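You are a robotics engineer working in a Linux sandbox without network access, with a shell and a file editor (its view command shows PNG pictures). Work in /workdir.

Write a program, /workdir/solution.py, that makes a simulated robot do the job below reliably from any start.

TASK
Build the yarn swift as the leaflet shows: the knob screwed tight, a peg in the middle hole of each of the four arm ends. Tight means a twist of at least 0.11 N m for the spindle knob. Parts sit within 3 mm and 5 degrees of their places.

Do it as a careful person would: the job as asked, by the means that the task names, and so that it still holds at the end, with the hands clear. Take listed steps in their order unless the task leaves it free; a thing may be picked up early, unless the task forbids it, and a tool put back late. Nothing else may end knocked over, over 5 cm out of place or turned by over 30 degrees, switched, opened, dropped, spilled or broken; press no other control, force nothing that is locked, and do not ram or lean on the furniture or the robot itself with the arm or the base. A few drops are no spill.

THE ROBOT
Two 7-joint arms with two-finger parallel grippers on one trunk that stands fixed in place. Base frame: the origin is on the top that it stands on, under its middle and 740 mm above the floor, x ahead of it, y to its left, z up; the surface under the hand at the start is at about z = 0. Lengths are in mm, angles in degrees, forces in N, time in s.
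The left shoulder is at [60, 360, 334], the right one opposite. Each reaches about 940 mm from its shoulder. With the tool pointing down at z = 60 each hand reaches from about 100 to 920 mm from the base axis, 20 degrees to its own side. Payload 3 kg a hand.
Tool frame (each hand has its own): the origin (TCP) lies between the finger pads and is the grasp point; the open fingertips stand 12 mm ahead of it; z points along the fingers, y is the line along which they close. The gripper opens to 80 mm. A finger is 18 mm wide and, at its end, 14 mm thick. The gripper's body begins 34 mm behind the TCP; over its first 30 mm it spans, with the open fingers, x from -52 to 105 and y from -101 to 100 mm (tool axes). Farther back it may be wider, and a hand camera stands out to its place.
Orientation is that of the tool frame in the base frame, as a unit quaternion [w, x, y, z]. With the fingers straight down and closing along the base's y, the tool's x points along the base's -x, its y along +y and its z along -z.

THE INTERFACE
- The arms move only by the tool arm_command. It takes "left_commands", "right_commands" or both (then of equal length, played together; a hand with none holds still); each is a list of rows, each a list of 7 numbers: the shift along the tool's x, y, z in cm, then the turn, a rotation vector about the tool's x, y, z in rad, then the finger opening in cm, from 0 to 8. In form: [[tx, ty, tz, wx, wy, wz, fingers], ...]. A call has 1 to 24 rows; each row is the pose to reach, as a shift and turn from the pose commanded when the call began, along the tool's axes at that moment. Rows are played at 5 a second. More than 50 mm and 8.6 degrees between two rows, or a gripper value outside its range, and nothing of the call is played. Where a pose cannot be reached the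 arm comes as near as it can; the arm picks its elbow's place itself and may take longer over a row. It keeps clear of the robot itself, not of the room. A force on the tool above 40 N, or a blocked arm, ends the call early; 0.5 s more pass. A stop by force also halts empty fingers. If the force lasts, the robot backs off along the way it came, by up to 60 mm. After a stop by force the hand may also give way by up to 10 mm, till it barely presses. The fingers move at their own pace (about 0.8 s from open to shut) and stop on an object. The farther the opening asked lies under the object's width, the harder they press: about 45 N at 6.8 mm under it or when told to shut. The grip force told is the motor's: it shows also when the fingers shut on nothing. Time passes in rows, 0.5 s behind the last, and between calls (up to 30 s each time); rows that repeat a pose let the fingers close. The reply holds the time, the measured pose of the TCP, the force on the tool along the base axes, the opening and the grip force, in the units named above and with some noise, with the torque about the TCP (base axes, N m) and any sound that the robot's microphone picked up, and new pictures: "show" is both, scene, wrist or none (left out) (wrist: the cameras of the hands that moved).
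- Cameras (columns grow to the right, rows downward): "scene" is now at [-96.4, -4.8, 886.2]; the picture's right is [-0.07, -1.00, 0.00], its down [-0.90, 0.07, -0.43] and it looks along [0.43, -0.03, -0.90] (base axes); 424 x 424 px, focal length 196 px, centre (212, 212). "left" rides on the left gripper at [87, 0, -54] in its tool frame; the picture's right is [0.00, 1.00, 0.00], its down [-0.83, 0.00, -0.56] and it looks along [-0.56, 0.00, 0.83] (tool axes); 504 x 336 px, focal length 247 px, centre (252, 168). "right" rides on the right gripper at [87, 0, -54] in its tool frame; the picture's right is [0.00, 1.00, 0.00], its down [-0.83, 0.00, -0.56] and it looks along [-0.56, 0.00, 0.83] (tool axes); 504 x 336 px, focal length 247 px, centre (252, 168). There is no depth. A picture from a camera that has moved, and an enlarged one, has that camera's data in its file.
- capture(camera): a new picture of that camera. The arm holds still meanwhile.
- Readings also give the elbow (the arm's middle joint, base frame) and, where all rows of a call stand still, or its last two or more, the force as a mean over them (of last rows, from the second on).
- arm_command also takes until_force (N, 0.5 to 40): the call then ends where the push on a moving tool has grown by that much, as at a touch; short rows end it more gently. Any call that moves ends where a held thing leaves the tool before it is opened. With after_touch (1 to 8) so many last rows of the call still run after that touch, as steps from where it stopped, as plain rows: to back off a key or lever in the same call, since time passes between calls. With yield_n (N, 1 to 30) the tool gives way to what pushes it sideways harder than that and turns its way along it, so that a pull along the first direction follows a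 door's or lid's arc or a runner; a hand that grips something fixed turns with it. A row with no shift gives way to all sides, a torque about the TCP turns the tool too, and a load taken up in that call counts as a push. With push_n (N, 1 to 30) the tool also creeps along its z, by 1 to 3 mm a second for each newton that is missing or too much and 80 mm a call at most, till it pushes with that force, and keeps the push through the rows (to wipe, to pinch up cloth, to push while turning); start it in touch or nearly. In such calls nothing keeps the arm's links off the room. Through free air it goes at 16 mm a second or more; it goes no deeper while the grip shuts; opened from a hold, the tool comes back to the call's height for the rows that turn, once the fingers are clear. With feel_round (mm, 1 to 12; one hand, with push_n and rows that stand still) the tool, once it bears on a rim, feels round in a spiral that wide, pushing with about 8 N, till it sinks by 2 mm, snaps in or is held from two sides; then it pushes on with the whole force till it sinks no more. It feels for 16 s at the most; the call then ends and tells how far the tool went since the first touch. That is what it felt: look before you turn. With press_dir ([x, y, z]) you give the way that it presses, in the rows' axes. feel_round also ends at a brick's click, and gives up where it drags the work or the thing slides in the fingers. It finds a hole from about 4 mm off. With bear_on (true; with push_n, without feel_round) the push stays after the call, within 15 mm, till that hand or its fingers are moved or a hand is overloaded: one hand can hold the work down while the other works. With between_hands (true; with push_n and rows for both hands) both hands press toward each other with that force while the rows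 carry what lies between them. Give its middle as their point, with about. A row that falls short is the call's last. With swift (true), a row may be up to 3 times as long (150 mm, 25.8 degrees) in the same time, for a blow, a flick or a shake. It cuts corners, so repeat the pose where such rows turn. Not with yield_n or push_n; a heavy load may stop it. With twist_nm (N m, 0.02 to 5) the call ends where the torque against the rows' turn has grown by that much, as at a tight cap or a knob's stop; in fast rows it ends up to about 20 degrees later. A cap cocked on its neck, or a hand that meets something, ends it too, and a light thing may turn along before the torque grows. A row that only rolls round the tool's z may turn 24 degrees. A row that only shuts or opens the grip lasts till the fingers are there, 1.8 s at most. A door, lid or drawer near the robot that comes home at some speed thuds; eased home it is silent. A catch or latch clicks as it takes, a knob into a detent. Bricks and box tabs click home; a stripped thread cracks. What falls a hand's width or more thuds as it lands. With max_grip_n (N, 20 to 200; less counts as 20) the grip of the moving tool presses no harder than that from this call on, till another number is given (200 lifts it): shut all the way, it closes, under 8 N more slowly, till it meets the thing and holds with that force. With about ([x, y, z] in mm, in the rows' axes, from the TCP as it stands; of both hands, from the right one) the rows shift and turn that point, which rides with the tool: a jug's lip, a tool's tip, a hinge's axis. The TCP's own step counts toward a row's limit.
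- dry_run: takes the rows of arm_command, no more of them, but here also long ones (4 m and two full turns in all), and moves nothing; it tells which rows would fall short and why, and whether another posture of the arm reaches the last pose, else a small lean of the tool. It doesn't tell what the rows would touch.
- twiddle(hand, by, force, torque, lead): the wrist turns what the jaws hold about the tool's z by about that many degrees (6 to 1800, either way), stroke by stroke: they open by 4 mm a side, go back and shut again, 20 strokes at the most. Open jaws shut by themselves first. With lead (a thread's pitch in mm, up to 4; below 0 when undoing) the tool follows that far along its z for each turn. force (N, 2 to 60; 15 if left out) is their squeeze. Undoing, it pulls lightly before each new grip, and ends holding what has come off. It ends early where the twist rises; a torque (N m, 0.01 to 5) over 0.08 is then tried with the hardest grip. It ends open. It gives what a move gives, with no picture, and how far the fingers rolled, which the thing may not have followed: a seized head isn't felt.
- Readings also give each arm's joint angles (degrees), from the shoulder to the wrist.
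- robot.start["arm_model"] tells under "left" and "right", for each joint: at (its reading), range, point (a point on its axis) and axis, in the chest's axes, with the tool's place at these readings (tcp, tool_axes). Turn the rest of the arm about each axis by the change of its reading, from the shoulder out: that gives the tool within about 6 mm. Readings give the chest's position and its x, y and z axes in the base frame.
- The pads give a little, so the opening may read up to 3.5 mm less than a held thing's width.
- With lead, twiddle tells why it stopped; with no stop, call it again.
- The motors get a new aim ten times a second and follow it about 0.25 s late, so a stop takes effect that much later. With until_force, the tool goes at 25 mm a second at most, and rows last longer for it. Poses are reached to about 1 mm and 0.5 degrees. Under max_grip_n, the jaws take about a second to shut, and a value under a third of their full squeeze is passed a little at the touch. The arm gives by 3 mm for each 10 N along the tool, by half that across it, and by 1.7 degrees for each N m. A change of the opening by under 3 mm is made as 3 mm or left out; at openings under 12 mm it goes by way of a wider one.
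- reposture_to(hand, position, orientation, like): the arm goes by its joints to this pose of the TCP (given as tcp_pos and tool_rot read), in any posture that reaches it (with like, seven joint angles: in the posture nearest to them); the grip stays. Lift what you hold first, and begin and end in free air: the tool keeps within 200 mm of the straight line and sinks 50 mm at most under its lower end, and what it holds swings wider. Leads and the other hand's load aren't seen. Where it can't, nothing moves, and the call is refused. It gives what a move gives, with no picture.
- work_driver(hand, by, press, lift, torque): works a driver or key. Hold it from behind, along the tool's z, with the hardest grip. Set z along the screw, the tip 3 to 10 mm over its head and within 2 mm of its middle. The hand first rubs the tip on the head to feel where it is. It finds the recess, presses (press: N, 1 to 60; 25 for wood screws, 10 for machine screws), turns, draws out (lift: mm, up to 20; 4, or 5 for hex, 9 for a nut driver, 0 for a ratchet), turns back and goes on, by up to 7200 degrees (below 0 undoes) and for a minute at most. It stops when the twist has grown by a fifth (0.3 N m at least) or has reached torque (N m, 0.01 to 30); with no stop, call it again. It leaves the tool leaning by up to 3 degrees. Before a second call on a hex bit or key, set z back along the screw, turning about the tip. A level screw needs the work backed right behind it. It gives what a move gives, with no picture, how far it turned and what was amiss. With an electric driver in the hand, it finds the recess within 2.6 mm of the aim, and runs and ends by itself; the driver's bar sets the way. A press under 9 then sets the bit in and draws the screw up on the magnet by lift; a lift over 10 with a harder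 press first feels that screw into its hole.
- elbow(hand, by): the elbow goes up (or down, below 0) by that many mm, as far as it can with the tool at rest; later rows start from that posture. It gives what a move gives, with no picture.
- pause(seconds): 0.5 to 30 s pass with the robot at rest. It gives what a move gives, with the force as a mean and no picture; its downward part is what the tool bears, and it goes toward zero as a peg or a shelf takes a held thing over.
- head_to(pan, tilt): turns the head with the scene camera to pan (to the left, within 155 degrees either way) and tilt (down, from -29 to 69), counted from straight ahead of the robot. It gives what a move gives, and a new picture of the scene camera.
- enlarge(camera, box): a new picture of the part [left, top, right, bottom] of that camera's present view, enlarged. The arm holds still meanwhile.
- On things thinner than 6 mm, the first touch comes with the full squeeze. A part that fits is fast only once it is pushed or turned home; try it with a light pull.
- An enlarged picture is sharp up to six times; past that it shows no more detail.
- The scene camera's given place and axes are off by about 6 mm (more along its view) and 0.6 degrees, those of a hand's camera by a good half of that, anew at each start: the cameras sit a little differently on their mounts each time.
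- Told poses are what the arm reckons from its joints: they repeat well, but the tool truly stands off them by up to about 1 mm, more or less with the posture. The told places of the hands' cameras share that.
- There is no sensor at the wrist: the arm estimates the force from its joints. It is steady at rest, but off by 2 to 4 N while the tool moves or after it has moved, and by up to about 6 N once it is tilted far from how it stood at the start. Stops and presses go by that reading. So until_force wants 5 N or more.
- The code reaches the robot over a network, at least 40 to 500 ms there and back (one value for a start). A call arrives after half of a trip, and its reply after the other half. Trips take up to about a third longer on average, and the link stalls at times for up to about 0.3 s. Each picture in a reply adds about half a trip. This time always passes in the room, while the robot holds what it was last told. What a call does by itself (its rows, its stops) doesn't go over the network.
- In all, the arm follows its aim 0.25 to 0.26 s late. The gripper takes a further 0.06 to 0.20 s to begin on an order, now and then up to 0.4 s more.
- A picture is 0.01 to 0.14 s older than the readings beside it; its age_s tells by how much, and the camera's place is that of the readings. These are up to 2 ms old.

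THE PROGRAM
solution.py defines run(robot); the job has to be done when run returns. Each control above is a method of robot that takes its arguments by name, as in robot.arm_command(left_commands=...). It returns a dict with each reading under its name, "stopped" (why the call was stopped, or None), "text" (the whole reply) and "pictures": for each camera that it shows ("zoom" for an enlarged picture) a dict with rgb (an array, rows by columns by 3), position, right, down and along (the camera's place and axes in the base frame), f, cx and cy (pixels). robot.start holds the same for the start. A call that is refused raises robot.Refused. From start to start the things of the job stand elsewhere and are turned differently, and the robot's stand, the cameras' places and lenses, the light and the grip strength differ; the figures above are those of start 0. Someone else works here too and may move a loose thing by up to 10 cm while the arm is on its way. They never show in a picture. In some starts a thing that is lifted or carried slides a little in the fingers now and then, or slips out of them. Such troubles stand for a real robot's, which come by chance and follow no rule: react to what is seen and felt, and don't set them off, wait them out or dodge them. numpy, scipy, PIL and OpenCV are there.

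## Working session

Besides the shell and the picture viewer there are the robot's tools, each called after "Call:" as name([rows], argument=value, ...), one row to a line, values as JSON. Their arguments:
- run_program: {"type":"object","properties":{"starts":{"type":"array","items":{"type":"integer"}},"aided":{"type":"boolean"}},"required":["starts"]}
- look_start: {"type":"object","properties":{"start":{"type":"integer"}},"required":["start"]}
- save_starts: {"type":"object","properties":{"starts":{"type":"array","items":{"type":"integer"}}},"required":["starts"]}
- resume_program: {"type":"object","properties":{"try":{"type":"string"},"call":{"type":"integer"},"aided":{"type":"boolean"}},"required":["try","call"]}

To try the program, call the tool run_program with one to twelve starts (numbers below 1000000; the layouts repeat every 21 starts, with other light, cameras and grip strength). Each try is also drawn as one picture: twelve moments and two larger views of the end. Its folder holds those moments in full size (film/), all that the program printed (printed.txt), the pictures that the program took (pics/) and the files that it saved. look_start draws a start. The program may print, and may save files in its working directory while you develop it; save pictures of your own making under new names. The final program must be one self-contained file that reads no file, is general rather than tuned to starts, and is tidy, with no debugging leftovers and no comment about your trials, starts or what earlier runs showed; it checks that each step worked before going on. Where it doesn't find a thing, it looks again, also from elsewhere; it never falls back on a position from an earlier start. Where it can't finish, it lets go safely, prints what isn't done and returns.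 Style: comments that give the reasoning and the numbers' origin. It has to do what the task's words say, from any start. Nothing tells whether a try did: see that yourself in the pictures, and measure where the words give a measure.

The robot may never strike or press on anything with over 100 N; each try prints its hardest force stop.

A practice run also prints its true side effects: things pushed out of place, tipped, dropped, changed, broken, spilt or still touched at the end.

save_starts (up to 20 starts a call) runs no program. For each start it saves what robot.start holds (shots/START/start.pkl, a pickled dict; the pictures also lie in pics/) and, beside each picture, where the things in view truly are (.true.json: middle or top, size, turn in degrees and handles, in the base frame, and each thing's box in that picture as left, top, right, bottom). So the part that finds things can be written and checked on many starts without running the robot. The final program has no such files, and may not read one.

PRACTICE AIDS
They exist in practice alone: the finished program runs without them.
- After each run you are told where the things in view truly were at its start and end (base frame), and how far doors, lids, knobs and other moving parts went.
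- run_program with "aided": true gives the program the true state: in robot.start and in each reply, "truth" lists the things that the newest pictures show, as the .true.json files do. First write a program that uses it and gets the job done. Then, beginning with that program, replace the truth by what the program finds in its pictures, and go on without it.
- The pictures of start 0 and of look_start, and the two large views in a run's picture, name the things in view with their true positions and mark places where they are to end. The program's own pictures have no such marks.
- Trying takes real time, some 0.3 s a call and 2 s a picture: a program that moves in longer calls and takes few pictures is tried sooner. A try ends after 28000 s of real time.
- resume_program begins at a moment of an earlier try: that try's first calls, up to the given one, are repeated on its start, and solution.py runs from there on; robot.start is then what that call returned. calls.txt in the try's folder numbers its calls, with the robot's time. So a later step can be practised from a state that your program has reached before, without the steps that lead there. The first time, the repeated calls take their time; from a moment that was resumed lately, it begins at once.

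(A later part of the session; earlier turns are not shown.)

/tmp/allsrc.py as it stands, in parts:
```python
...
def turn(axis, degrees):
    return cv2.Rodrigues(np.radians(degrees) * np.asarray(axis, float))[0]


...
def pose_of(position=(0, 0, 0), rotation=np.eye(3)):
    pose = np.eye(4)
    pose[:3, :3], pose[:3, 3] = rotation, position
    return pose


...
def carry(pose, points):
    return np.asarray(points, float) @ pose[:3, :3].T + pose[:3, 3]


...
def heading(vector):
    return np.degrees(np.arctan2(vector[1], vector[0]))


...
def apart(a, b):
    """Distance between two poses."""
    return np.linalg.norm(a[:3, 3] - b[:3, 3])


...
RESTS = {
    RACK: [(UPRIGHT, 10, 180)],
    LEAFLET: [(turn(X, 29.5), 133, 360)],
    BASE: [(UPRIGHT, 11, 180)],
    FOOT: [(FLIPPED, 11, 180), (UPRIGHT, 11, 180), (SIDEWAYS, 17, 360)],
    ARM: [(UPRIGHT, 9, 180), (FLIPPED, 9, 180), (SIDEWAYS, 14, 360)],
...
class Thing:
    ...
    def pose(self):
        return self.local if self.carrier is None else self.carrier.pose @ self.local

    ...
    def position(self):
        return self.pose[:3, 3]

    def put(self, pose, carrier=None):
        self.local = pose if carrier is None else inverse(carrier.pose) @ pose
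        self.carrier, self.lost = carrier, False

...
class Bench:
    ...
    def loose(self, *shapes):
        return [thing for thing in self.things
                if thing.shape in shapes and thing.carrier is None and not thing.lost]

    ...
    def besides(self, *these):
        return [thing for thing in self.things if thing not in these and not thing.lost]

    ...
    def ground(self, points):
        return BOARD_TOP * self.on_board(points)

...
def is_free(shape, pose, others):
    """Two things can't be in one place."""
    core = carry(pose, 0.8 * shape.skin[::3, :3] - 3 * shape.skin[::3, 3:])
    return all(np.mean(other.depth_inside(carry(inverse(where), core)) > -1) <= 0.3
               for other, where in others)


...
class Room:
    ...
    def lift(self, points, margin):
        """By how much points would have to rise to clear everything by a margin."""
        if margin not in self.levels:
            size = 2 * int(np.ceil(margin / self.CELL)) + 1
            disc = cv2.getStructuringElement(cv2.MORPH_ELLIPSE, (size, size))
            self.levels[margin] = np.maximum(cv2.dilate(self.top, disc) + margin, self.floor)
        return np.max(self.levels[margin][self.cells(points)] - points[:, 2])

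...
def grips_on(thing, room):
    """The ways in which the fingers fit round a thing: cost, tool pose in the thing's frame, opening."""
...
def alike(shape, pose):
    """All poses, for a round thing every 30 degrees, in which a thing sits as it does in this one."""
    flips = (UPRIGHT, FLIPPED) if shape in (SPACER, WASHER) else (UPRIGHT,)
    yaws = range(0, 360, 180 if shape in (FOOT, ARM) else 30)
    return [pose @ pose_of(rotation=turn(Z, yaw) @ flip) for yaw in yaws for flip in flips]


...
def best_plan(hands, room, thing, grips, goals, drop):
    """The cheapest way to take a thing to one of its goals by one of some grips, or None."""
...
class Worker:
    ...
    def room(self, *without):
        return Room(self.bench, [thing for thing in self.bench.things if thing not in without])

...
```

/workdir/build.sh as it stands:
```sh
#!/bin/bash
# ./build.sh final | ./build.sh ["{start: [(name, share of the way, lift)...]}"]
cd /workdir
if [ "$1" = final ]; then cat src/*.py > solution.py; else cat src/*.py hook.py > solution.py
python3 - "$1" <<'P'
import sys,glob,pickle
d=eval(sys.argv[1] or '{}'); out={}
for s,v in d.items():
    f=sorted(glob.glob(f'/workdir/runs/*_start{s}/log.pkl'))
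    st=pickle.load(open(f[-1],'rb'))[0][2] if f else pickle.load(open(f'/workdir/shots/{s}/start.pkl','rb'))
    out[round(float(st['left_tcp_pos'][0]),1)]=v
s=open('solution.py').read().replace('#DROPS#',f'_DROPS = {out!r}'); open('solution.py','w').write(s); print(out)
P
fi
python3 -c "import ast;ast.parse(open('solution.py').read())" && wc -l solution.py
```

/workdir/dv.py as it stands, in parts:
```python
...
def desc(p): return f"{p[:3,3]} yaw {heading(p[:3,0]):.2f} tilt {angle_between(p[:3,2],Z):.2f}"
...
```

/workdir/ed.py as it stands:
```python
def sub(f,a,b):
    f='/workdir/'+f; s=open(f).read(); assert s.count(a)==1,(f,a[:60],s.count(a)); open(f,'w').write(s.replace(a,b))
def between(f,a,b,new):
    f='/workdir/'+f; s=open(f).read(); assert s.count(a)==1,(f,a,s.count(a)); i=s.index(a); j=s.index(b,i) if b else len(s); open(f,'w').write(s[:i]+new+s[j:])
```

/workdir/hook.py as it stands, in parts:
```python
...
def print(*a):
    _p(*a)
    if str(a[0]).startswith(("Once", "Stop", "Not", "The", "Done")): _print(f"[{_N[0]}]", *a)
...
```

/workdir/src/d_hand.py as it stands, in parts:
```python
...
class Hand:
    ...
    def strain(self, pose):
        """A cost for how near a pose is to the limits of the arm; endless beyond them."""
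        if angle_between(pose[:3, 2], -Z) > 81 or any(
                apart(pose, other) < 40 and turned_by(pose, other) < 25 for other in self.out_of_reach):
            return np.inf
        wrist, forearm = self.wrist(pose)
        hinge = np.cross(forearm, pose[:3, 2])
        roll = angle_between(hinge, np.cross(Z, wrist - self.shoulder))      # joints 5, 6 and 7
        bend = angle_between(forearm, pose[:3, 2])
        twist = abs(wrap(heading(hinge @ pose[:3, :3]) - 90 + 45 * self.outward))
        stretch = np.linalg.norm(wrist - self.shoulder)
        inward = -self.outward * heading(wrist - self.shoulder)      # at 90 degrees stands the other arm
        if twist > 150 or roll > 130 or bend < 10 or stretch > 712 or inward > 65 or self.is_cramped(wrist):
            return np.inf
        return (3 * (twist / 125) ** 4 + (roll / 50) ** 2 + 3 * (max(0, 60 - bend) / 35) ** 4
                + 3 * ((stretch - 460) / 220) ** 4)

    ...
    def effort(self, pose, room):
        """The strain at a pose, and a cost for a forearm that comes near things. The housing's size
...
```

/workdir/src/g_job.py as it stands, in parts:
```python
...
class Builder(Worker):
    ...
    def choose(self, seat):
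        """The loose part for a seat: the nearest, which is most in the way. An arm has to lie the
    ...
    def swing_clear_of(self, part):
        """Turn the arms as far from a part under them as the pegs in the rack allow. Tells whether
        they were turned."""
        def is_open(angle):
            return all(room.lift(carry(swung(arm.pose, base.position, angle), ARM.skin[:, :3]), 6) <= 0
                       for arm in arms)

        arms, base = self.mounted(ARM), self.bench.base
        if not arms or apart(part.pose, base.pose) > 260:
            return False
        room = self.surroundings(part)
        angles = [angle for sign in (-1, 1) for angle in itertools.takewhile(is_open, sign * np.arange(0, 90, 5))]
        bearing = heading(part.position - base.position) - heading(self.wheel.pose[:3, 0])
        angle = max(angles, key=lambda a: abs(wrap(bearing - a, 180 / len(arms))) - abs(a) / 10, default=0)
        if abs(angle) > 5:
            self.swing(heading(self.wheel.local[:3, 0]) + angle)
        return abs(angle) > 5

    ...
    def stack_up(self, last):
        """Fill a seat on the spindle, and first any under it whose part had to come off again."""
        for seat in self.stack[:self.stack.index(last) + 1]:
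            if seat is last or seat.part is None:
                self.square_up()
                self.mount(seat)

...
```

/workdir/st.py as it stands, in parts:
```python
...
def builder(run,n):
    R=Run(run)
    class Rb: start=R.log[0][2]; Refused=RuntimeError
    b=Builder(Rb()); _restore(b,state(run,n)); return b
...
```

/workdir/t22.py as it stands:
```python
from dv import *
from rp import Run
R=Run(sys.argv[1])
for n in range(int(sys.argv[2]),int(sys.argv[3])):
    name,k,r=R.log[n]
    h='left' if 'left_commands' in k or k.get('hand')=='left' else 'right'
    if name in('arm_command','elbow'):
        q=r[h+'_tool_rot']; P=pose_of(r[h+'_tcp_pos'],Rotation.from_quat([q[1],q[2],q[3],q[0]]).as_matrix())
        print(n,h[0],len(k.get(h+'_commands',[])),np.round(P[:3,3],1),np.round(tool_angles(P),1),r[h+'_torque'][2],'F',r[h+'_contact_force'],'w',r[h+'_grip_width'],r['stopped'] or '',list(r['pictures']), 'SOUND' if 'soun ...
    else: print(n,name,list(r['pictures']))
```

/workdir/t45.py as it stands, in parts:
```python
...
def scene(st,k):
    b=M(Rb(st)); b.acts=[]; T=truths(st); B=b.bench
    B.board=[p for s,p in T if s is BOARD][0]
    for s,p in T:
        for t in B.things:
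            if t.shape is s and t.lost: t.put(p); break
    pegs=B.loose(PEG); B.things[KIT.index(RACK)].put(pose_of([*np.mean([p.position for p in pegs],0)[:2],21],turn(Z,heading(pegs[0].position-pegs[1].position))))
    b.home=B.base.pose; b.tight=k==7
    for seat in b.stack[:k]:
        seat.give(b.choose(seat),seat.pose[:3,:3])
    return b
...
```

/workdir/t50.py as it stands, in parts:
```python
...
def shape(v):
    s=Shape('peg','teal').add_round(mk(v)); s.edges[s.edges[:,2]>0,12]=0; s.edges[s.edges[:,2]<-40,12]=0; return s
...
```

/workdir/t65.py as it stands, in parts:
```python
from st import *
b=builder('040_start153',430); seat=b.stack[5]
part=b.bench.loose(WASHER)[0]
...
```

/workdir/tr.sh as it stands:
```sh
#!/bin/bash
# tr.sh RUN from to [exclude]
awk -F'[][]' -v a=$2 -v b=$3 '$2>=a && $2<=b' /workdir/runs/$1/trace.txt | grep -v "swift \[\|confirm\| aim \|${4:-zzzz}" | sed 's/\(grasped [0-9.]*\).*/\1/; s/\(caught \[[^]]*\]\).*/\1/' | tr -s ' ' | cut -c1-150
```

```bash
cd /workdir && python3 - <<'E'
from ed import *
sub('src/d_hand.py','''        inward = -self.outward * heading(wrist - self.shoulder)      # at 90 degrees stands the other arm
''','')
sub('src/d_hand.py'," or inward > 65","")
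E
./build.sh; cat > t66.py <<'E'
"""map: for a small part lying anywhere near the robot, which hand can take it (l/r: to its seat, L/R: only aside)"""
from st import *
b=builder('040_start153',430); k=int(sys.argv[1]); seat=b.stack[k]; B=b.bench
part=B.loose(seat.shape)[0]; room=b.room(part); dy=float(sys.argv[2]) if len(sys.argv)>2 else 0
for h in b.hands: h.shoulder=h.shoulder-dy*Y
ys=range(560,79,-20) if len(sys.argv)<4 else eval(sys.argv[3])
print('    ',' '.join(f'{y+dy:4.0f}' for y in ys))
for x in range(380,239,-20):
    row=''
    for y in ys:
        p=np.array([x,y,0.]); part.put(pose_of([x,y,B.ground(p[None])[0]+RESTS[seat.shape][0][1]]))
        if room.lift(carry(part.pose,part.shape.skin[:,:3])+[0,0,12],2)>0: row+='    #'; continue
        g=list(grips_on(part,room)); pl=best_plan(b.hands,room,part,g,alike(*seat),seat.drop)
        if pl: row+=f' {pl.hand.side[0]}{pl.cost:3.0f}'; continue
        c,s=min([(c+h.effort(part.pose@gg,room),h.side) for c,gg,o in g for h in b.hands],default=(np.inf,''))
        row+=f' {s[0].upper()}{c:3.0f}' if c<np.inf else '    .' if g else '    0'
    print(x,row,flush=True)
E
(timeout 550 python3 t66.py 5 > /tmp/m5 & timeout 550 python3 t66.py 6 > /tmp/m6; wait); cat /tmp/m5 /tmp/m6
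```

```text
{}
2371 solution.py
      560  540  520  500  480  460  440  420  400  380  360  340  320  300  280  260  240  220  200  180  160  140  120  100   80
380     #    #    #    #    #    # l 16 l 12 l  7 l 11    #    #    #    #    #    #    #    #    #    #    #    #    #    #    #
360     #    #    #    #    #    # l 15 l 33    .    0    0    0    0    0    0    0    0    0    0    0    0    #    #    #    0
340     #    #    #    #    #    0 l 14 l 13 l 34 r 21 r 10 r 13 r 11 r 13 r 18 r 20 r 24 r 25    0    0 r 43 r 58 l 31    0    0
320     #    #    #    #    #    # l 11 r 12 l 14 l  7 l  7 r  8 r  6 r  8 r  7 r 10 r  9 r 16 r 31 r 18    0    0    0    0    0
300     #    #    #    #    #    # l 10 l  8 l  9 l  8 l  8 r  7 r  7 r  6 r  5 r  5 r  6 r 13 r 48    0    0    0    0    0    0
280     #    #    #    #    #    # l 10 l  7 l  6 l  7 l  7 r  7 r  6 r  6 r  5 r  6 r  6    #    #    #    #    #    #    #    #
260     #    #    #    #    #    # l 15 l  7 l  6 l  6 l  6 l  6 l  5 l  6 r  5 r  6 r  8    #    #    #    #    #    #    #    #
240     #    #    #    #    #    . l 14 l  7 l  6 l  6 l  5 l  5 l  6 l  6 r  5 l  8 r  9    #    #    #    #    #    #    #    #
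      560  540  520  500  480  460  440  420  400  380  360  340  320  300  280  260  240  220  200  180  160  140  120  100   80
380     #    #    #    #    #    # l 13 l  5 l 10 r  9 r 31 r 35 r 33 r 40 r 39 r 32 r 36    0    0    0    0    #    #    #    #
360     #    #    #    #    #    # l 10 l 13 l 11 r 11 r 25 l 25 r 23 r 41 l 23 r 40 r 46    0 r 55 r 58    0    0    #    # l 13
340     #    #    #    #    #    0 l 11 l 10 l 11 l 11 l 13 l 16 l 24 r 24 r 26 l 22 l 20 r 71 r 59 r 69    0 r 57 l 33 l 31 l 32
320     #    #    #    #    #    # l 12 l  9 l 10 r  7 l  9 l 12 r 23 r 22 r 22 l 19 r  6 l 35 r 38 r 77 r 76 r 73    0    0    0
300     #    #    #    #    #    # l 10 l 10 r  8 r  7 r  5 r  8 r  9 r  7 r 10 r  6 r  4 r 49 r 44    0    0    0    0    0    0
280     #    #    #    #    #    # r 14 r  9 r  6 r  7 r  5 r  5 r  4 r  4 r  3 r  7 r 12    #    #    #    #    #    #    #    #
260     #    #    #    #    #    . r 20 l  8 l  8 r  7 r  5 r  5 r  4 r  3 r  6 l  9 r  9    #    #    #    #    #    #    #    #
240     #    #    #    #    #    . r 36 r 14 l  9 l  7 r  6 r  4 r  4 r  4 r  5 l  9 r 21    #    #    #    #    #    #    #    #
```

```bash
cd /workdir && python3 - <<'E'
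from ed import *
sub('src/d_hand.py','''        return (3 * (twist / 125) ** 4 + (roll / 50) ** 2 + 3 * (max(0, 60 - bend) / 35) ** 4
                + 3 * ((stretch - 460) / 220) ** 4)''','''        inward = -self.outward * heading(wrist - self.shoulder)      # at 90 degrees stands the other arm
        return (3 * (twist / 125) ** 4 + (roll / 50) ** 2 + 3 * (max(0, 60 - bend) / 35) ** 4
                + 3 * ((stretch - 460) / 220) ** 4 + (max(0, inward - 60) / 5) ** 2)''')
sub('src/g_job.py',"apart(part.pose, base.pose) > 260:","apart(part.pose, base.pose) > 320:      # an arm's 200 and the palm's 120")
E
./build.sh; cat > t67.py <<'E'
"""map with the whole recovery logic: number of extra acts needed, or X"""
from t45 import *
st,k=int(sys.argv[1]),int(sys.argv[2]); xs,ys=eval(sys.argv[3]),eval(sys.argv[4])
print('st',st,'k',k,desc(scene(st,k).bench.things[0].pose)); print('   ',' '.join(f'{y:4.0f}' for y in ys))
for x in xs:
    row=''
    for y in ys:
        b=scene(st,k); B=b.bench; seat=b.stack[k]; part=b.choose(seat); b.choose=lambda s,c=b.choose:part if s is seat else c(s)
        p=np.array([x,y,0.]); part.put(pose_of([x,y,B.ground(p[None])[0]+RESTS[seat.shape][0][1]]))
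        if not is_free(*part,B.besides(part)): row+='    #'; continue
        r='X'
        for _ in range(2):
            try: b.stack_up(seat); r=''.join(a[0] for a in b.acts)[:4] or '-'; break
            except Trouble as t:
                if 'hemmed' in str(t): break
        row+=f' {r:>4}'
    print(x,row,flush=True)
E
(timeout 570 python3 t67.py 0 5 "(340,320,300,280)" "range(220,-161,-40)" > /tmp/m5 & timeout 570 python3 t67.py 0 2 "(340,320,300,280)" "range(220,-161,-40)" > /tmp/m6; wait); cat /tmp/m5 /tmp/m6
```

```text
{}
2372 solution.py
st 0 k 5 [   -0.    -0. -1000.] yaw 0.00 tilt 0.00
     220  180  140  100   60   20  -20  -60 -100 -140
340     -    -    -    -    -    -    -    -    -    -
320     -    -    -    -    -    -    -    -    -    -
300     -    -    -    -    -    -    -    -    -    -
280     -    -    -    -    -    -    -    -    -    -
st 0 k 2 [   -0.    -0. -1000.] yaw 0.00 tilt 0.00
     220  180  140  100   60   20  -20  -60 -100 -140
340     -    -    -    -    -    -    -    -    -    -
320     -    -    -    -    -    -    -    -    -    -
300     -    -    -    -    -    -    -    -    -    -
280     -    -    -    -    -    -    -    -    -    -
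```

```bash
cd /workdir && python3 - <<'E'
from ed import *
sub('t45.py',"    b.home=B.base.pose;","    B.things[0].put(pose_of((215,B.base.position[1]+10,135),turn(Z,-88)@turn(X,29.5)))\n    b.home=B.base.pose;")
E
(timeout 570 python3 t67.py 0 5 "(340,320,300,280)" "range(220,-161,-40)" > /tmp/m5 & timeout 570 python3 t67.py 0 2 "(340,320,300,280)" "range(220,-161,-40)" > /tmp/m6; wait); cat /tmp/m5 /tmp/m6
```

```text
st 0 k 5 [215. -10. 135.] yaw -88.00 tilt 29.50
     220  180  140  100   60   20  -20  -60 -100 -140
340     -  sas    -  sas  sas    -    -    -  sas  sas
320     -  sas  sas  sas  sas  sas    -  sas  sas  sas
300     -    X  sas  sas  sas  sas    X    X    X    X
280     -    X    X    X    X    X    X    X    X    X
st 0 k 2 [215. -10. 135.] yaw -88.00 tilt 29.50
     220  180  140  100   60   20  -20  -60 -100 -140
340     -    -    -    -    -    -    -    -    -    -
320     -    -    -    -    -    -    -    -    -    -
300     -    X    -    -    -    -    X    X    X    X
280     -    X    X    X    X    X    X    X    X    X
```

```bash
cd /workdir && awk '{n=substr($1,2)+0} n>=40&&n<=215' runs/040_start152/trace.txt | cut -c1-190; python3 t22.py 040_start152 84 142 | cut -c1-130
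```

```text
[41] cal [array([-1.4,  0.4, -0.2]), array([ 0. ,  2.2, -7.9])] [514.9 -19.3  22. ] yaw 90.1 tilt 0.0 head [-7.4 -5.6  3.6] lost []
[48] examine cross foot [ 410.2 -315.    22. ] yaw 89.9 tilt 180.0 moved [ 0.4  0.3 -1.2] lost []
[50]   plan right cost 6.5 open 46 pick [ 410.2 -350.    33.   -90.1   36.     0. ] place [549.9 -19.3  33.    0.1  36.   -0. ]
[52]   confirm [-0.1  0.  -0. ]
[59]   confirm [-0.1  0.4 -0. ]
[60]   grasped 33.7 [-2.8, 17.3, -4.7, 151.7, 69.7, 40.0, 16.7]
[61] Once more: the cross foot slipped out of the fingers.
[66]   swift [515.5 -20.3  22. ] yaw 89.9 tilt 0.0 q 0.86 wheel 45.0
[68]   seek cross foot None
[74] survey lost: []
[78] examine cross foot [ 410.4 -315.    22. ] yaw 89.7 tilt 180.0 moved [ 0.9 -0.  -2. ] lost []
[80]   plan right cost 6.5 open 46 pick [ 410.2 -350.    33.   -90.3   36.    -0. ] place [550.5 -20.3  33.   -0.1  36.    0. ]
[82]   confirm [-0.3  0.2 -0. ]
[89]   confirm [ 0.   0.1 -0. ]
[90]   grasped 33.7 [-20.9, 17.7, 12.7, 152.2, 65.9, 35.4, 18.6]
[94]   in hand [-1.2 -0.2  2.1] [-0.2 -2.6 -0.4] s 0.96
[94]   swift [515.  -20.3  22. ] yaw 90.0 tilt 0.0 q 0.77 wheel 45.0
[95]   aim [-0.1  0.2  0. ]
[136] Once more: the cross foot does not go on.
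[141]   put down cross foot [ 420.6 -229.7   21.8] yaw -89.9 tilt 179.7
[146] examine cross foot [ 420.7 -229.4   22. ] yaw -89.9 tilt 180.0 moved [0.2 0.3 0.2] lost []
[148]   plan right cost 4.4 open 46 pick [ 420.7 -194.4   33.    90.1   36.     0. ] place [550.  -20.3  33.   -0.   36.    0. ]
[151] Once more: the cross foot has moved.
[154]   swift [515.7 -20.2  22. ] yaw 89.6 tilt 0.0 q 0.84 wheel 45.0
[156]   seek cross foot None
[162] survey lost: []
[166] examine cross foot [ 419.5 -131.5   22. ] yaw 90.0 tilt 180.0 moved [-0.6  0.1  0.9] lost []
[170]   plan left cost 8.5 open 46 pick [ 419.5 -166.5   32.4  -90.    20.    -0. ] place [550.7 -20.5  32.4  -0.4  20.    0. ]
[173]   confirm [-0.3  0.7 -0. ]
[176]   confirm [ 0.4 -0.1  0. ]
[177]   grasped 33.7 [40.8, 51.5, 21.6, 87.5, -30.5, 65.0, -14.1]
[181]   in hand [ 0.2 -0.   0. ] [-0.5  0.3  0.1] s 0.97
[181]   swift [515.  -19.6  22. ] yaw 89.5 tilt 0.0 q 0.87 wheel 45.0
[182]   aim [-0.  0.  0.]
84 r 1 [ 410.6 -349.9   73.1] [-90.1  36.1   0. ] -0.05 F [-1.2, 0.8, 0.1] w 45.9  [] 
85 r 1 [ 409.3 -349.8   72.9] [-90.1  36.1   0. ] -0.1 F [-1.1, 0.9, 0.2] w 45.9  [] 
86 r 1 [ 409.3 -349.8   72.9] [-90.1  36.1   0. ] -0.11 F [-1.1, 0.9, 0.1] w 45.9  [] 
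87 r 1 [ 410.4 -349.9   72.9] [-90.1  36.1   0. ] -0.09 F [-0.8, 0.5, -1.0] w 45.9  [] 
88 r 2 [ 410.2 -349.1   32.5] [-90.1  36.1   0. ] 0.04 F [0.9, 0.1, -0.3] w 45.9  [] 
89 r 1 [ 410.2 -349.1   32.7] [-90.1  36.1   0. ] 0.04 F [0.8, 0.2, -0.3] w 45.9  ['right'] 
90 r 2 [ 410.1 -349.    32.6] [-89.9  36.1  -0.4] 0.02 F [0.8, -0.3, -0.5] w 33.7  [] 
91 r 10 [ 409.7 -349.7  164.2] [-89.9  36.   -0.4] -0.13 F [0.1, 1.0, -0.8] w 33.7  [] 
92 r 16 [550.4  21.  164.1] [-0.2 35.6 -0.2] 0.0 F [0.3, 1.2, -1.9] w 33.7  [] 
93 r 1 [550.8  22.1 158.9] [-0.1 36.   0.4] -0.2 F [-0.4, 1.0, -0.7] w 33.7  [] 
94 r 1 [550.8  22.  159. ] [-0.1 36.   0.4] -0.2 F [-0.5, 0.9, -0.8] w 33.7  ['right'] 
95 enlarge ['zoom']
96 r 3 [550.1 -20.1 149.2] [ 0.  38.6  0.2] -0.07 F [-0.4, 0.9, -1.1] w 33.7  [] 
97 r 2 [550.4 -19.9 147.3] [ 0.  38.6  0.2] -0.17 F [0.0, -0.2, -1.3] w 33.7  [] 
98 r 2 [550.5 -20.2 145.2] [ 0.  38.6  0.2] -0.14 F [-0.2, 0.7, -1.2] w 33.7  [] 
99 r 2 [550.5 -19.9 143. ] [ 0.1 38.6  0.3] -0.1 F [-0.1, 1.5, -1.1] w 33.7  [] 
100 r 2 [550.4 -19.9 140.8] [ 0.1 38.6  0.3] -0.09 F [-0.3, 1.0, -1.7] w 33.7  [] 
101 r 2 [550.4 -20.1 138.8] [ 0.1 38.6  0.3] -0.11 F [-0.8, 1.3, -1.1] w 33.7  [] 
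102 r 2 [550.1 -20.  136.6] [ 0.1 38.6  0.3] -0.07 F [0.1, 1.2, -1.1] w 33.7  [] 
103 r 2 [550.1 -20.1 134.4] [ 0.1 38.6  0.3] -0.01 F [-0.4, 2.2, -0.7] w 33.7  [] 
104 r 2 [550.1 -20.  132.3] [ 0.1 38.6  0.3] -0.1 F [-0.8, 1.3, -1.0] w 33.7  [] 
105 r 2 [550.2 -20.  130.3] [ 0.1 38.6  0.3] -0.03 F [-0.3, 1.3, -1.4] w 33.7  [] 
106 r 2 [550.1 -20.  127.9] [ 0.  38.6  0.2] -0.04 F [-0.3, 1.2, -0.6] w 33.7  [] 
107 r 2 [550.  -19.8 125.9] [ 0.  38.6  0.2] 0.01 F [0.2, 2.1, -1.0] w 33.7  [] 
108 r 2 [550.  -19.8 123.7] [ 0.  38.6  0.2] 0.05 F [-0.2, 2.1, -0.9] w 33.7  [] 
109 r 2 [550.1 -19.7 121.7] [ 0.  38.6  0.2] 0.02 F [-0.2, 1.2, -0.5] w 33.7  [] 
110 r 2 [549.9 -19.7 119.6] [ 0.  38.6  0.2] 0.04 F [-0.1, 0.9, -0.7] w 33.7  [] 
111 r 2 [549.9 -19.6 117.4] [ 0.  38.6  0.2] 0.03 F [0.4, 1.3, -0.8] w 33.7  [] 
112 r 2 [550.1 -19.5 117.2] [ 0.2 39.   0.2] 0.05 F [-1.0, 0.0, 5.1] w 33.7  [] 
113 r 13 [549.5 -19.5 117.4] [ 0.1 38.6  0.3] -0.03 F [0.0, 0.5, 0.1] w 33.7  [] 
114 r 2 [549.8 -19.5 117.2] [ 0.  39.   0.2] -0.05 F [-1.2, -0.9, 5.8] w 33.7  [] 
115 r 13 [550.  -20.2 118.2] [ 0.  38.7  0.2] -0.05 F [-0.4, 1.3, -1.0] w 33.7  [] 
116 r 1 [550.1 -19.9 117.5] [ 0.  38.9  0.2] 0.01 F [-1.1, 0.9, 3.4] w 33.7  [] 
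117 r 13 [549.7 -20.1 118.1] [ 0.1 38.6  0.3] 0.05 F [-0.4, 2.1, -1.1] w 33.7  [] 
118 r 2 [550.  -20.1 117.4] [ 0.1 38.9  0.3] 0.05 F [-1.4, 1.2, 2.0] w 33.7  [] 
119 r 13 [549.9 -20.2 117.8] [-0.  38.6  0.4] -0.05 F [-0.9, 1.6, -1.7] w 33.7  [] 
120 r 2 [550.1 -20.  117.3] [ 0.  38.9  0.2] -0.02 F [-1.1, 1.3, 1.7] w 33.7  [] 
121 r 13 [549.9 -20.1 118.1] [ 0.2 38.7  0.2] -0.09 F [-0.3, 1.0, -2.0] w 33.7  [] 
122 r 2 [549.9 -20.1 117.3] [ 0.2 38.9  0.2] -0.15 F [-0.3, 0.2, 1.8] w 33.7  [] 
123 r 13 [549.6 -19.8 117.5] [ 0.  38.7  0.2] -0.14 F [-0.1, 1.6, -1.4] w 33.7  [] 
124 r 2 [549.6 -19.8 117.1] [ 0.1 38.9  0.3] -0.08 F [-1.0, 0.9, 2.5] w 33.7  [] 
125 r 13 [550.2 -19.8 118.1] [-0.1 38.5  0.3] -0.12 F [0.5, 1.0, -0.9] w 33.7  [] 
126 r 1 [550.3 -19.6 117.3] [ 0.  38.9  0.2] -0.05 F [-0.9, 0.2, 3.1] w 33.7  [] 
127 r 13 [549.7 -19.7 117.8] [ 0.1 38.6  0.3] -0.21 F [0.1, 0.8, -0.4] w 33.7  [] 
128 r 2 [550.  -19.7 117. ] [ 0.1 38.9  0.3] -0.2 F [-0.8, 0.3, 3.3] w 33.7  [] 
129 r 13 [549.7 -19.7 118. ] [-0.  38.6  0.4] -0.23 F [0.0, 0.5, -1.0] w 33.7  [] 
130 r 1 [549.9 -19.7 117.1] [ 0.1 38.8  0.3] -0.19 F [-1.3, -0.3, 2.0] w 33.7  [] 
131 r 13 [549.5 -19.8 117.8] [ 0.  38.6  0.2] -0.2 F [-0.3, 0.6, -1.8] w 33.7  [] 
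132 r 2 [549.8 -19.9 117. ] [ 0.  38.9  0.2] -0.15 F [-1.0, 0.8, 2.1] w 33.7  [] 
133 r 13 [550.3 -20.1 117.2] [ 0.1 38.6  0.3] -0.1 F [-0.9, 0.5, 0.1] w 33.7  [] 
134 r 2 [550.4 -20.2 116.9] [ 0.  38.9  0.2] -0.06 F [-1.5, 0.2, 3.8] w 33.7  [] 
135 r 13 [549.8 -20.2 117.9] [ 0.  38.7  0.2] -0.04 F [-0.3, 1.2, -0.6] w 33.7  [] 
136 r 1 [549.9 -20.1 116.9] [ 0.  38.9  0.2] -0.09 F [-1.5, -0.6, 2.9] w 33.7  [] 
137 r 4 [549.7 -20.  165.7] [ 0.  38.6  0.2] -0.06 F [0.0, 1.5, -1.6] w 33.7  [] 
138 r 16 [ 420.4 -194.9  164.5] [90.2 38.7 -0.2] -0.23 F [-0.1, 2.2, -1.2] w 33.7  [] 
139 r 8 [ 420.1 -194.8   63.7] [90.  38.7 -0.1] 0.03 F [-1.2, 1.2, 0.7] w 33.7  [] 
140 r 12 [ 420.2 -194.6   33.3] [90.3 38.6 -0.2] 0.04 F [-0.8, 2.1, 0.5] w 33.7 stopped in row 12 (right hand): the force on the t
141 r 2 [ 420.2 -194.6   33.2] [90.3 38.5 -0.1] 0.07 F [-0.6, 1.8, 0.1] w 45.9  [] 
```

```bash
cd /workdir && for r in runs/040_*; do echo "$r $(grep -h 'holds [TF]' $r/trace.txt | tail -2 | cut -c1-150 | tr '\n' ' ') $(grep -h -m1 '^\[[0-9]*\] home' $r/trace.txt | cut -c1-45)"; done; ./tr.sh 040_start148 405 460 | cut -c1-160;  ./tr.sh 040_start132 610 700 | cut -c1-160; grep "swift \[" runs/040_start132/trace.txt | tail -14
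```

```text
runs/040_start132 [573]   holds False at 2110 [0.04, 0.08] [613]   holds True at 2120 [0.36, 0.14, 0.19, 0.32, 0.33, 0.12, 0.12, 0.15, 0.06, 0.05, 0.11, 0.04, 0.16, 0.26, 0.31]  [633] home [517.3 -17.9  22. ] yaw 82.4 tilt 
runs/040_start133 [511]   holds False at 2158 [0.05, 0.09, 0.01] [528]   holds True at 2166 [0.42, 0.35, 0.58, 0.64]  [546] home [515.2 -14.1  22. ] yaw 80.6 tilt 
runs/040_start134 [529]   holds False at 2073 [-0.04, -0.04] [553]   holds True at 2169 [0.12, 0.31, 0.25, 0.42]  [575] home [516.1  30.   22. ] yaw 84.9 tilt 
runs/040_start135 [481]   holds False at 863 [0.01, -0.0] [582]   holds True at 2141 [0.16, 0.14, 0.16, 0.21, 0.19, 0.16, 0.33, 0.56, 0.45, 0.48]  [600] home [515.1 -22.8  22. ] yaw 82.0 tilt 
runs/040_start147 [485]   holds False at 583 [0.03, 0.03] [599]   holds True at 2123 [0.23, 0.18, 0.11, 0.32, 0.32, 0.28, 0.24, 0.29, 0.15, 0.34, 0.54, 0.51]  [621] home [518.3 -15.5  22. ] yaw 82.8 tilt 
runs/040_start148 [521]   holds False at 144 [0.16, 0.14, 0.14, 0.12, 0.18, 0.13, 0.15, 0.17, 0.16, 0.08, 0.02, -0.06] [655]   holds True at 2153 [0.17, 0.26, 0.28, 0.19, 0.15, 0.18, 0.17, 0.18, 0.28, 0.39, 0.42]  [674] home [515.7 -67.9  22. ] yaw 83.0 tilt 
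runs/040_start149 [555]   holds True at 2087 [0.26, 0.36, 0.33, 0.4, 0.39, 0.38, 0.39, 0.35, 0.35, 0.56, 0.52]  [573] home [517.4 -19.4  22. ] yaw 80.6 tilt 
runs/040_start150 [524]   holds True at 2159 [0.23, 0.25, 0.28, 0.33]  [543] home [517.4 -19.7  22. ] yaw 82.3 tilt 
runs/040_start151 [535]   holds True at 2088 [0.17, 0.29, 0.2, 0.09, 0.19, 0.2, 0.24, 0.33, 0.42, 0.43, 0.52]  [554] home [518.3 -17.8  22. ] yaw 83.1 tilt 
runs/040_start152 [653]   holds True at 2088 [0.2, 0.32, 0.35, 0.26, 0.16, 0.3, 0.42, 0.36, 0.29, 0.37]  [671] home [519.2 -21.5  22. ] yaw 81.4 tilt 
runs/040_start153  
runs/040_start155 [507]   holds False at 2086 [0.01, -0.02] [543]   holds True at 2097 [0.15, 0.27, 0.24, 0.24, 0.32, 0.23, 0.25, 0.26, 0.16, 0.23, 0.34, 0.46, 0.43]  [561] home [517.7  31.5  22. ] yaw 85.6 tilt 
[407] inserted entry 23 end 2.8 at 2.7 off [ 0.1 -0.5] caught []
[411] sits washer True [ 0.3 0. -0.1] tilt 0.5 q 0.98
[417] Once more: the knob is not where it was.
[425] Once more: the knob is not where it was.
[430] seek knob None
[436] survey lost: []
[440] examine knob [353.5 221.7 10.9] yaw 27.8 tilt 16.2 moved [7.8 2.4 0.1] lost []
[444] plan right cost 39.2 open 45 pick [347.5 222.5 17.5 -9. -0.2 -1.5] place [512.4 -73.9 134. 54.2 16. -0. ]
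[456] grasped 33.4
[460] in hand [ 2.6 0.3 -2.8] [-0.6 3.3 -0.1] s 0.85
[613] The knob holds against 0.25 N m.
[613] holds True at 2120 [0.36, 0.14, 0.19, 0.32, 0.33, 0.12, 0.12, 0.15, 0.06, 0.05, 0.11, 0.04, 0.16, 0.26, 0.31]
[619] sits knob True [0. 0.5 0.6] tilt 1.6 q 0.90
[633] carried [517.3 -17.9 22. ] yaw 82.4 tilt 0.0 -> [514.9 -20.1 22. ] yaw 90.0 tilt 0.0 goal [515.4 -19.8 22. ] yaw 90.0 tilt 0.0
[633] home [517.3 -17.9 22. ] yaw 82.4 tilt 0.0 -> [514.9 -20.1 22. ] yaw 90.0 tilt 0.0 of [515.4 -19.8 22. ] yaw 90.0 tilt 0.0
[647] swung to 45.0
[654] examine peg [415.3 170. 65.5] yaw 0.5 tilt 0.0 moved [0.7 0.4 0. ] lost []
[659] plan right cost 1.7 open 27 pick [415.3 170. 92. 105.5 0. -0. ] place [ 625. -128.6 160. 60.4 0. 0. ]
[670] grasped 15.0
[674] in hand [ 0. -1.2 -0.1] [ 0.1 -0.1 0. ] s 0.98
[683] inserted entry 16 end 0.0 at 0.1 off [0.4 0. ] caught []
[687] sits peg True [0. 1. 2.9] tilt 1.5 q 0.96
[687] home [514.1 -19.8 22. ] yaw 90.4 tilt 0.0 -> [514.1 -19.8 22. ] yaw 90.4 tilt 0.0 of [515.4 -19.8 22. ] yaw 90.0 tilt 0.0
[695] examine peg [415. 227.8 65.5] yaw -0.2 tilt 0.0 moved [-0.4 -0.4 -0. ] lost []
[697] plan left cost 2.2 open 27 pick [415. 227.8 94. -30.2 16. -0. ] place [ 405.9 -130.7 162. -104.3 16. -0. ]
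[616]   swift [517.7 -17.8  22. ] yaw 82.4 tilt 0.0 q 0.86 wheel 46.5
[619]   swift [517.3 -17.9  22. ] yaw 82.4 tilt 0.0 q 0.90 wheel 46.5
[621]   swift [517.6 -17.8  22. ] yaw 82.3 tilt 0.0 q 0.93 wheel 46.7
[633]   swift [514.9 -20.1  22. ] yaw 90.0 tilt 0.0 q 0.92 wheel 46.8
[635]   swift [514.6 -20.1  22. ] yaw 90.1 tilt 0.0 q 0.94 wheel 46.7
[647]   swift [514.6 -19.8  22. ] yaw 90.2 tilt 0.0 q 0.93 wheel 45.2
[687]   swift [514.1 -19.8  22. ] yaw 90.4 tilt 0.0 q 0.86 wheel 45.3
[726]   swift [515.6 -19.6  22. ] yaw 90.2 tilt 0.0 q 0.95 wheel 45.6
[766]   swift [514.8 -19.8  22. ] yaw 90.0 tilt 0.0 q 0.86 wheel 45.3
[802]   swift [515.8 -19.7  22. ] yaw 90.1 tilt 0.0 q 0.97 wheel 46.7
[804]   swift [515.7 -19.8  22. ] yaw 90.2 tilt 0.0 q 0.97 wheel 46.7
[806]   swift [515.5 -19.5  22. ] yaw 90.2 tilt 0.0 q 0.92 wheel 45.8
[808]   swift [514.2 -19.7  22. ] yaw 90.3 tilt 0.0 q 0.96 wheel 46.1
[810]   swift [514.8 -19.7  22. ] yaw 90.1 tilt 0.0 q 0.86 wheel 45.4
```

```bash
cd /workdir && cat build.sh && ./build.sh final && awk 'length>120' solution.py | head && python3 -m py_compile solution.py && wc -l solution.py && grep -n -i -E "trace|hook|pickle|open\(|savez|imwrite|truth|start [0-9]|run [0-9]" solution.py | head -20
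```

```text
#!/bin/bash
# ./build.sh final | ./build.sh ["{start: [(name, share of the way, lift)...]}"]
cd /workdir
if [ "$1" = final ]; then cat src/*.py > solution.py; else cat src/*.py hook.py > solution.py
python3 - "$1" <<'P'
import sys,glob,pickle
d=eval(sys.argv[1] or '{}'); out={}
for s,v in d.items():
    f=sorted(glob.glob(f'/workdir/runs/*_start{s}/log.pkl'))
    st=pickle.load(open(f[-1],'rb'))[0][2] if f else pickle.load(open(f'/workdir/shots/{s}/start.pkl','rb'))
    out[round(float(st['left_tcp_pos'][0]),1)]=v
s=open('solution.py').read().replace('#DROPS#',f'_DROPS = {out!r}'); open('solution.py','w').write(s); print(out)
P
fi
python3 -c "import ast;ast.parse(open('solution.py').read())" && wc -l solution.py
2287 solution.py
2287 solution.py
1318:    def open(self, opening):
1713:        hand.open(opening)
1917:        def is_open(angle):
2087:        hand.open(opening)
2142:        hand.open(46)
2195:        hand.open(46)
2235:            hand.open(min(80, round(hand.width) + 12))
```

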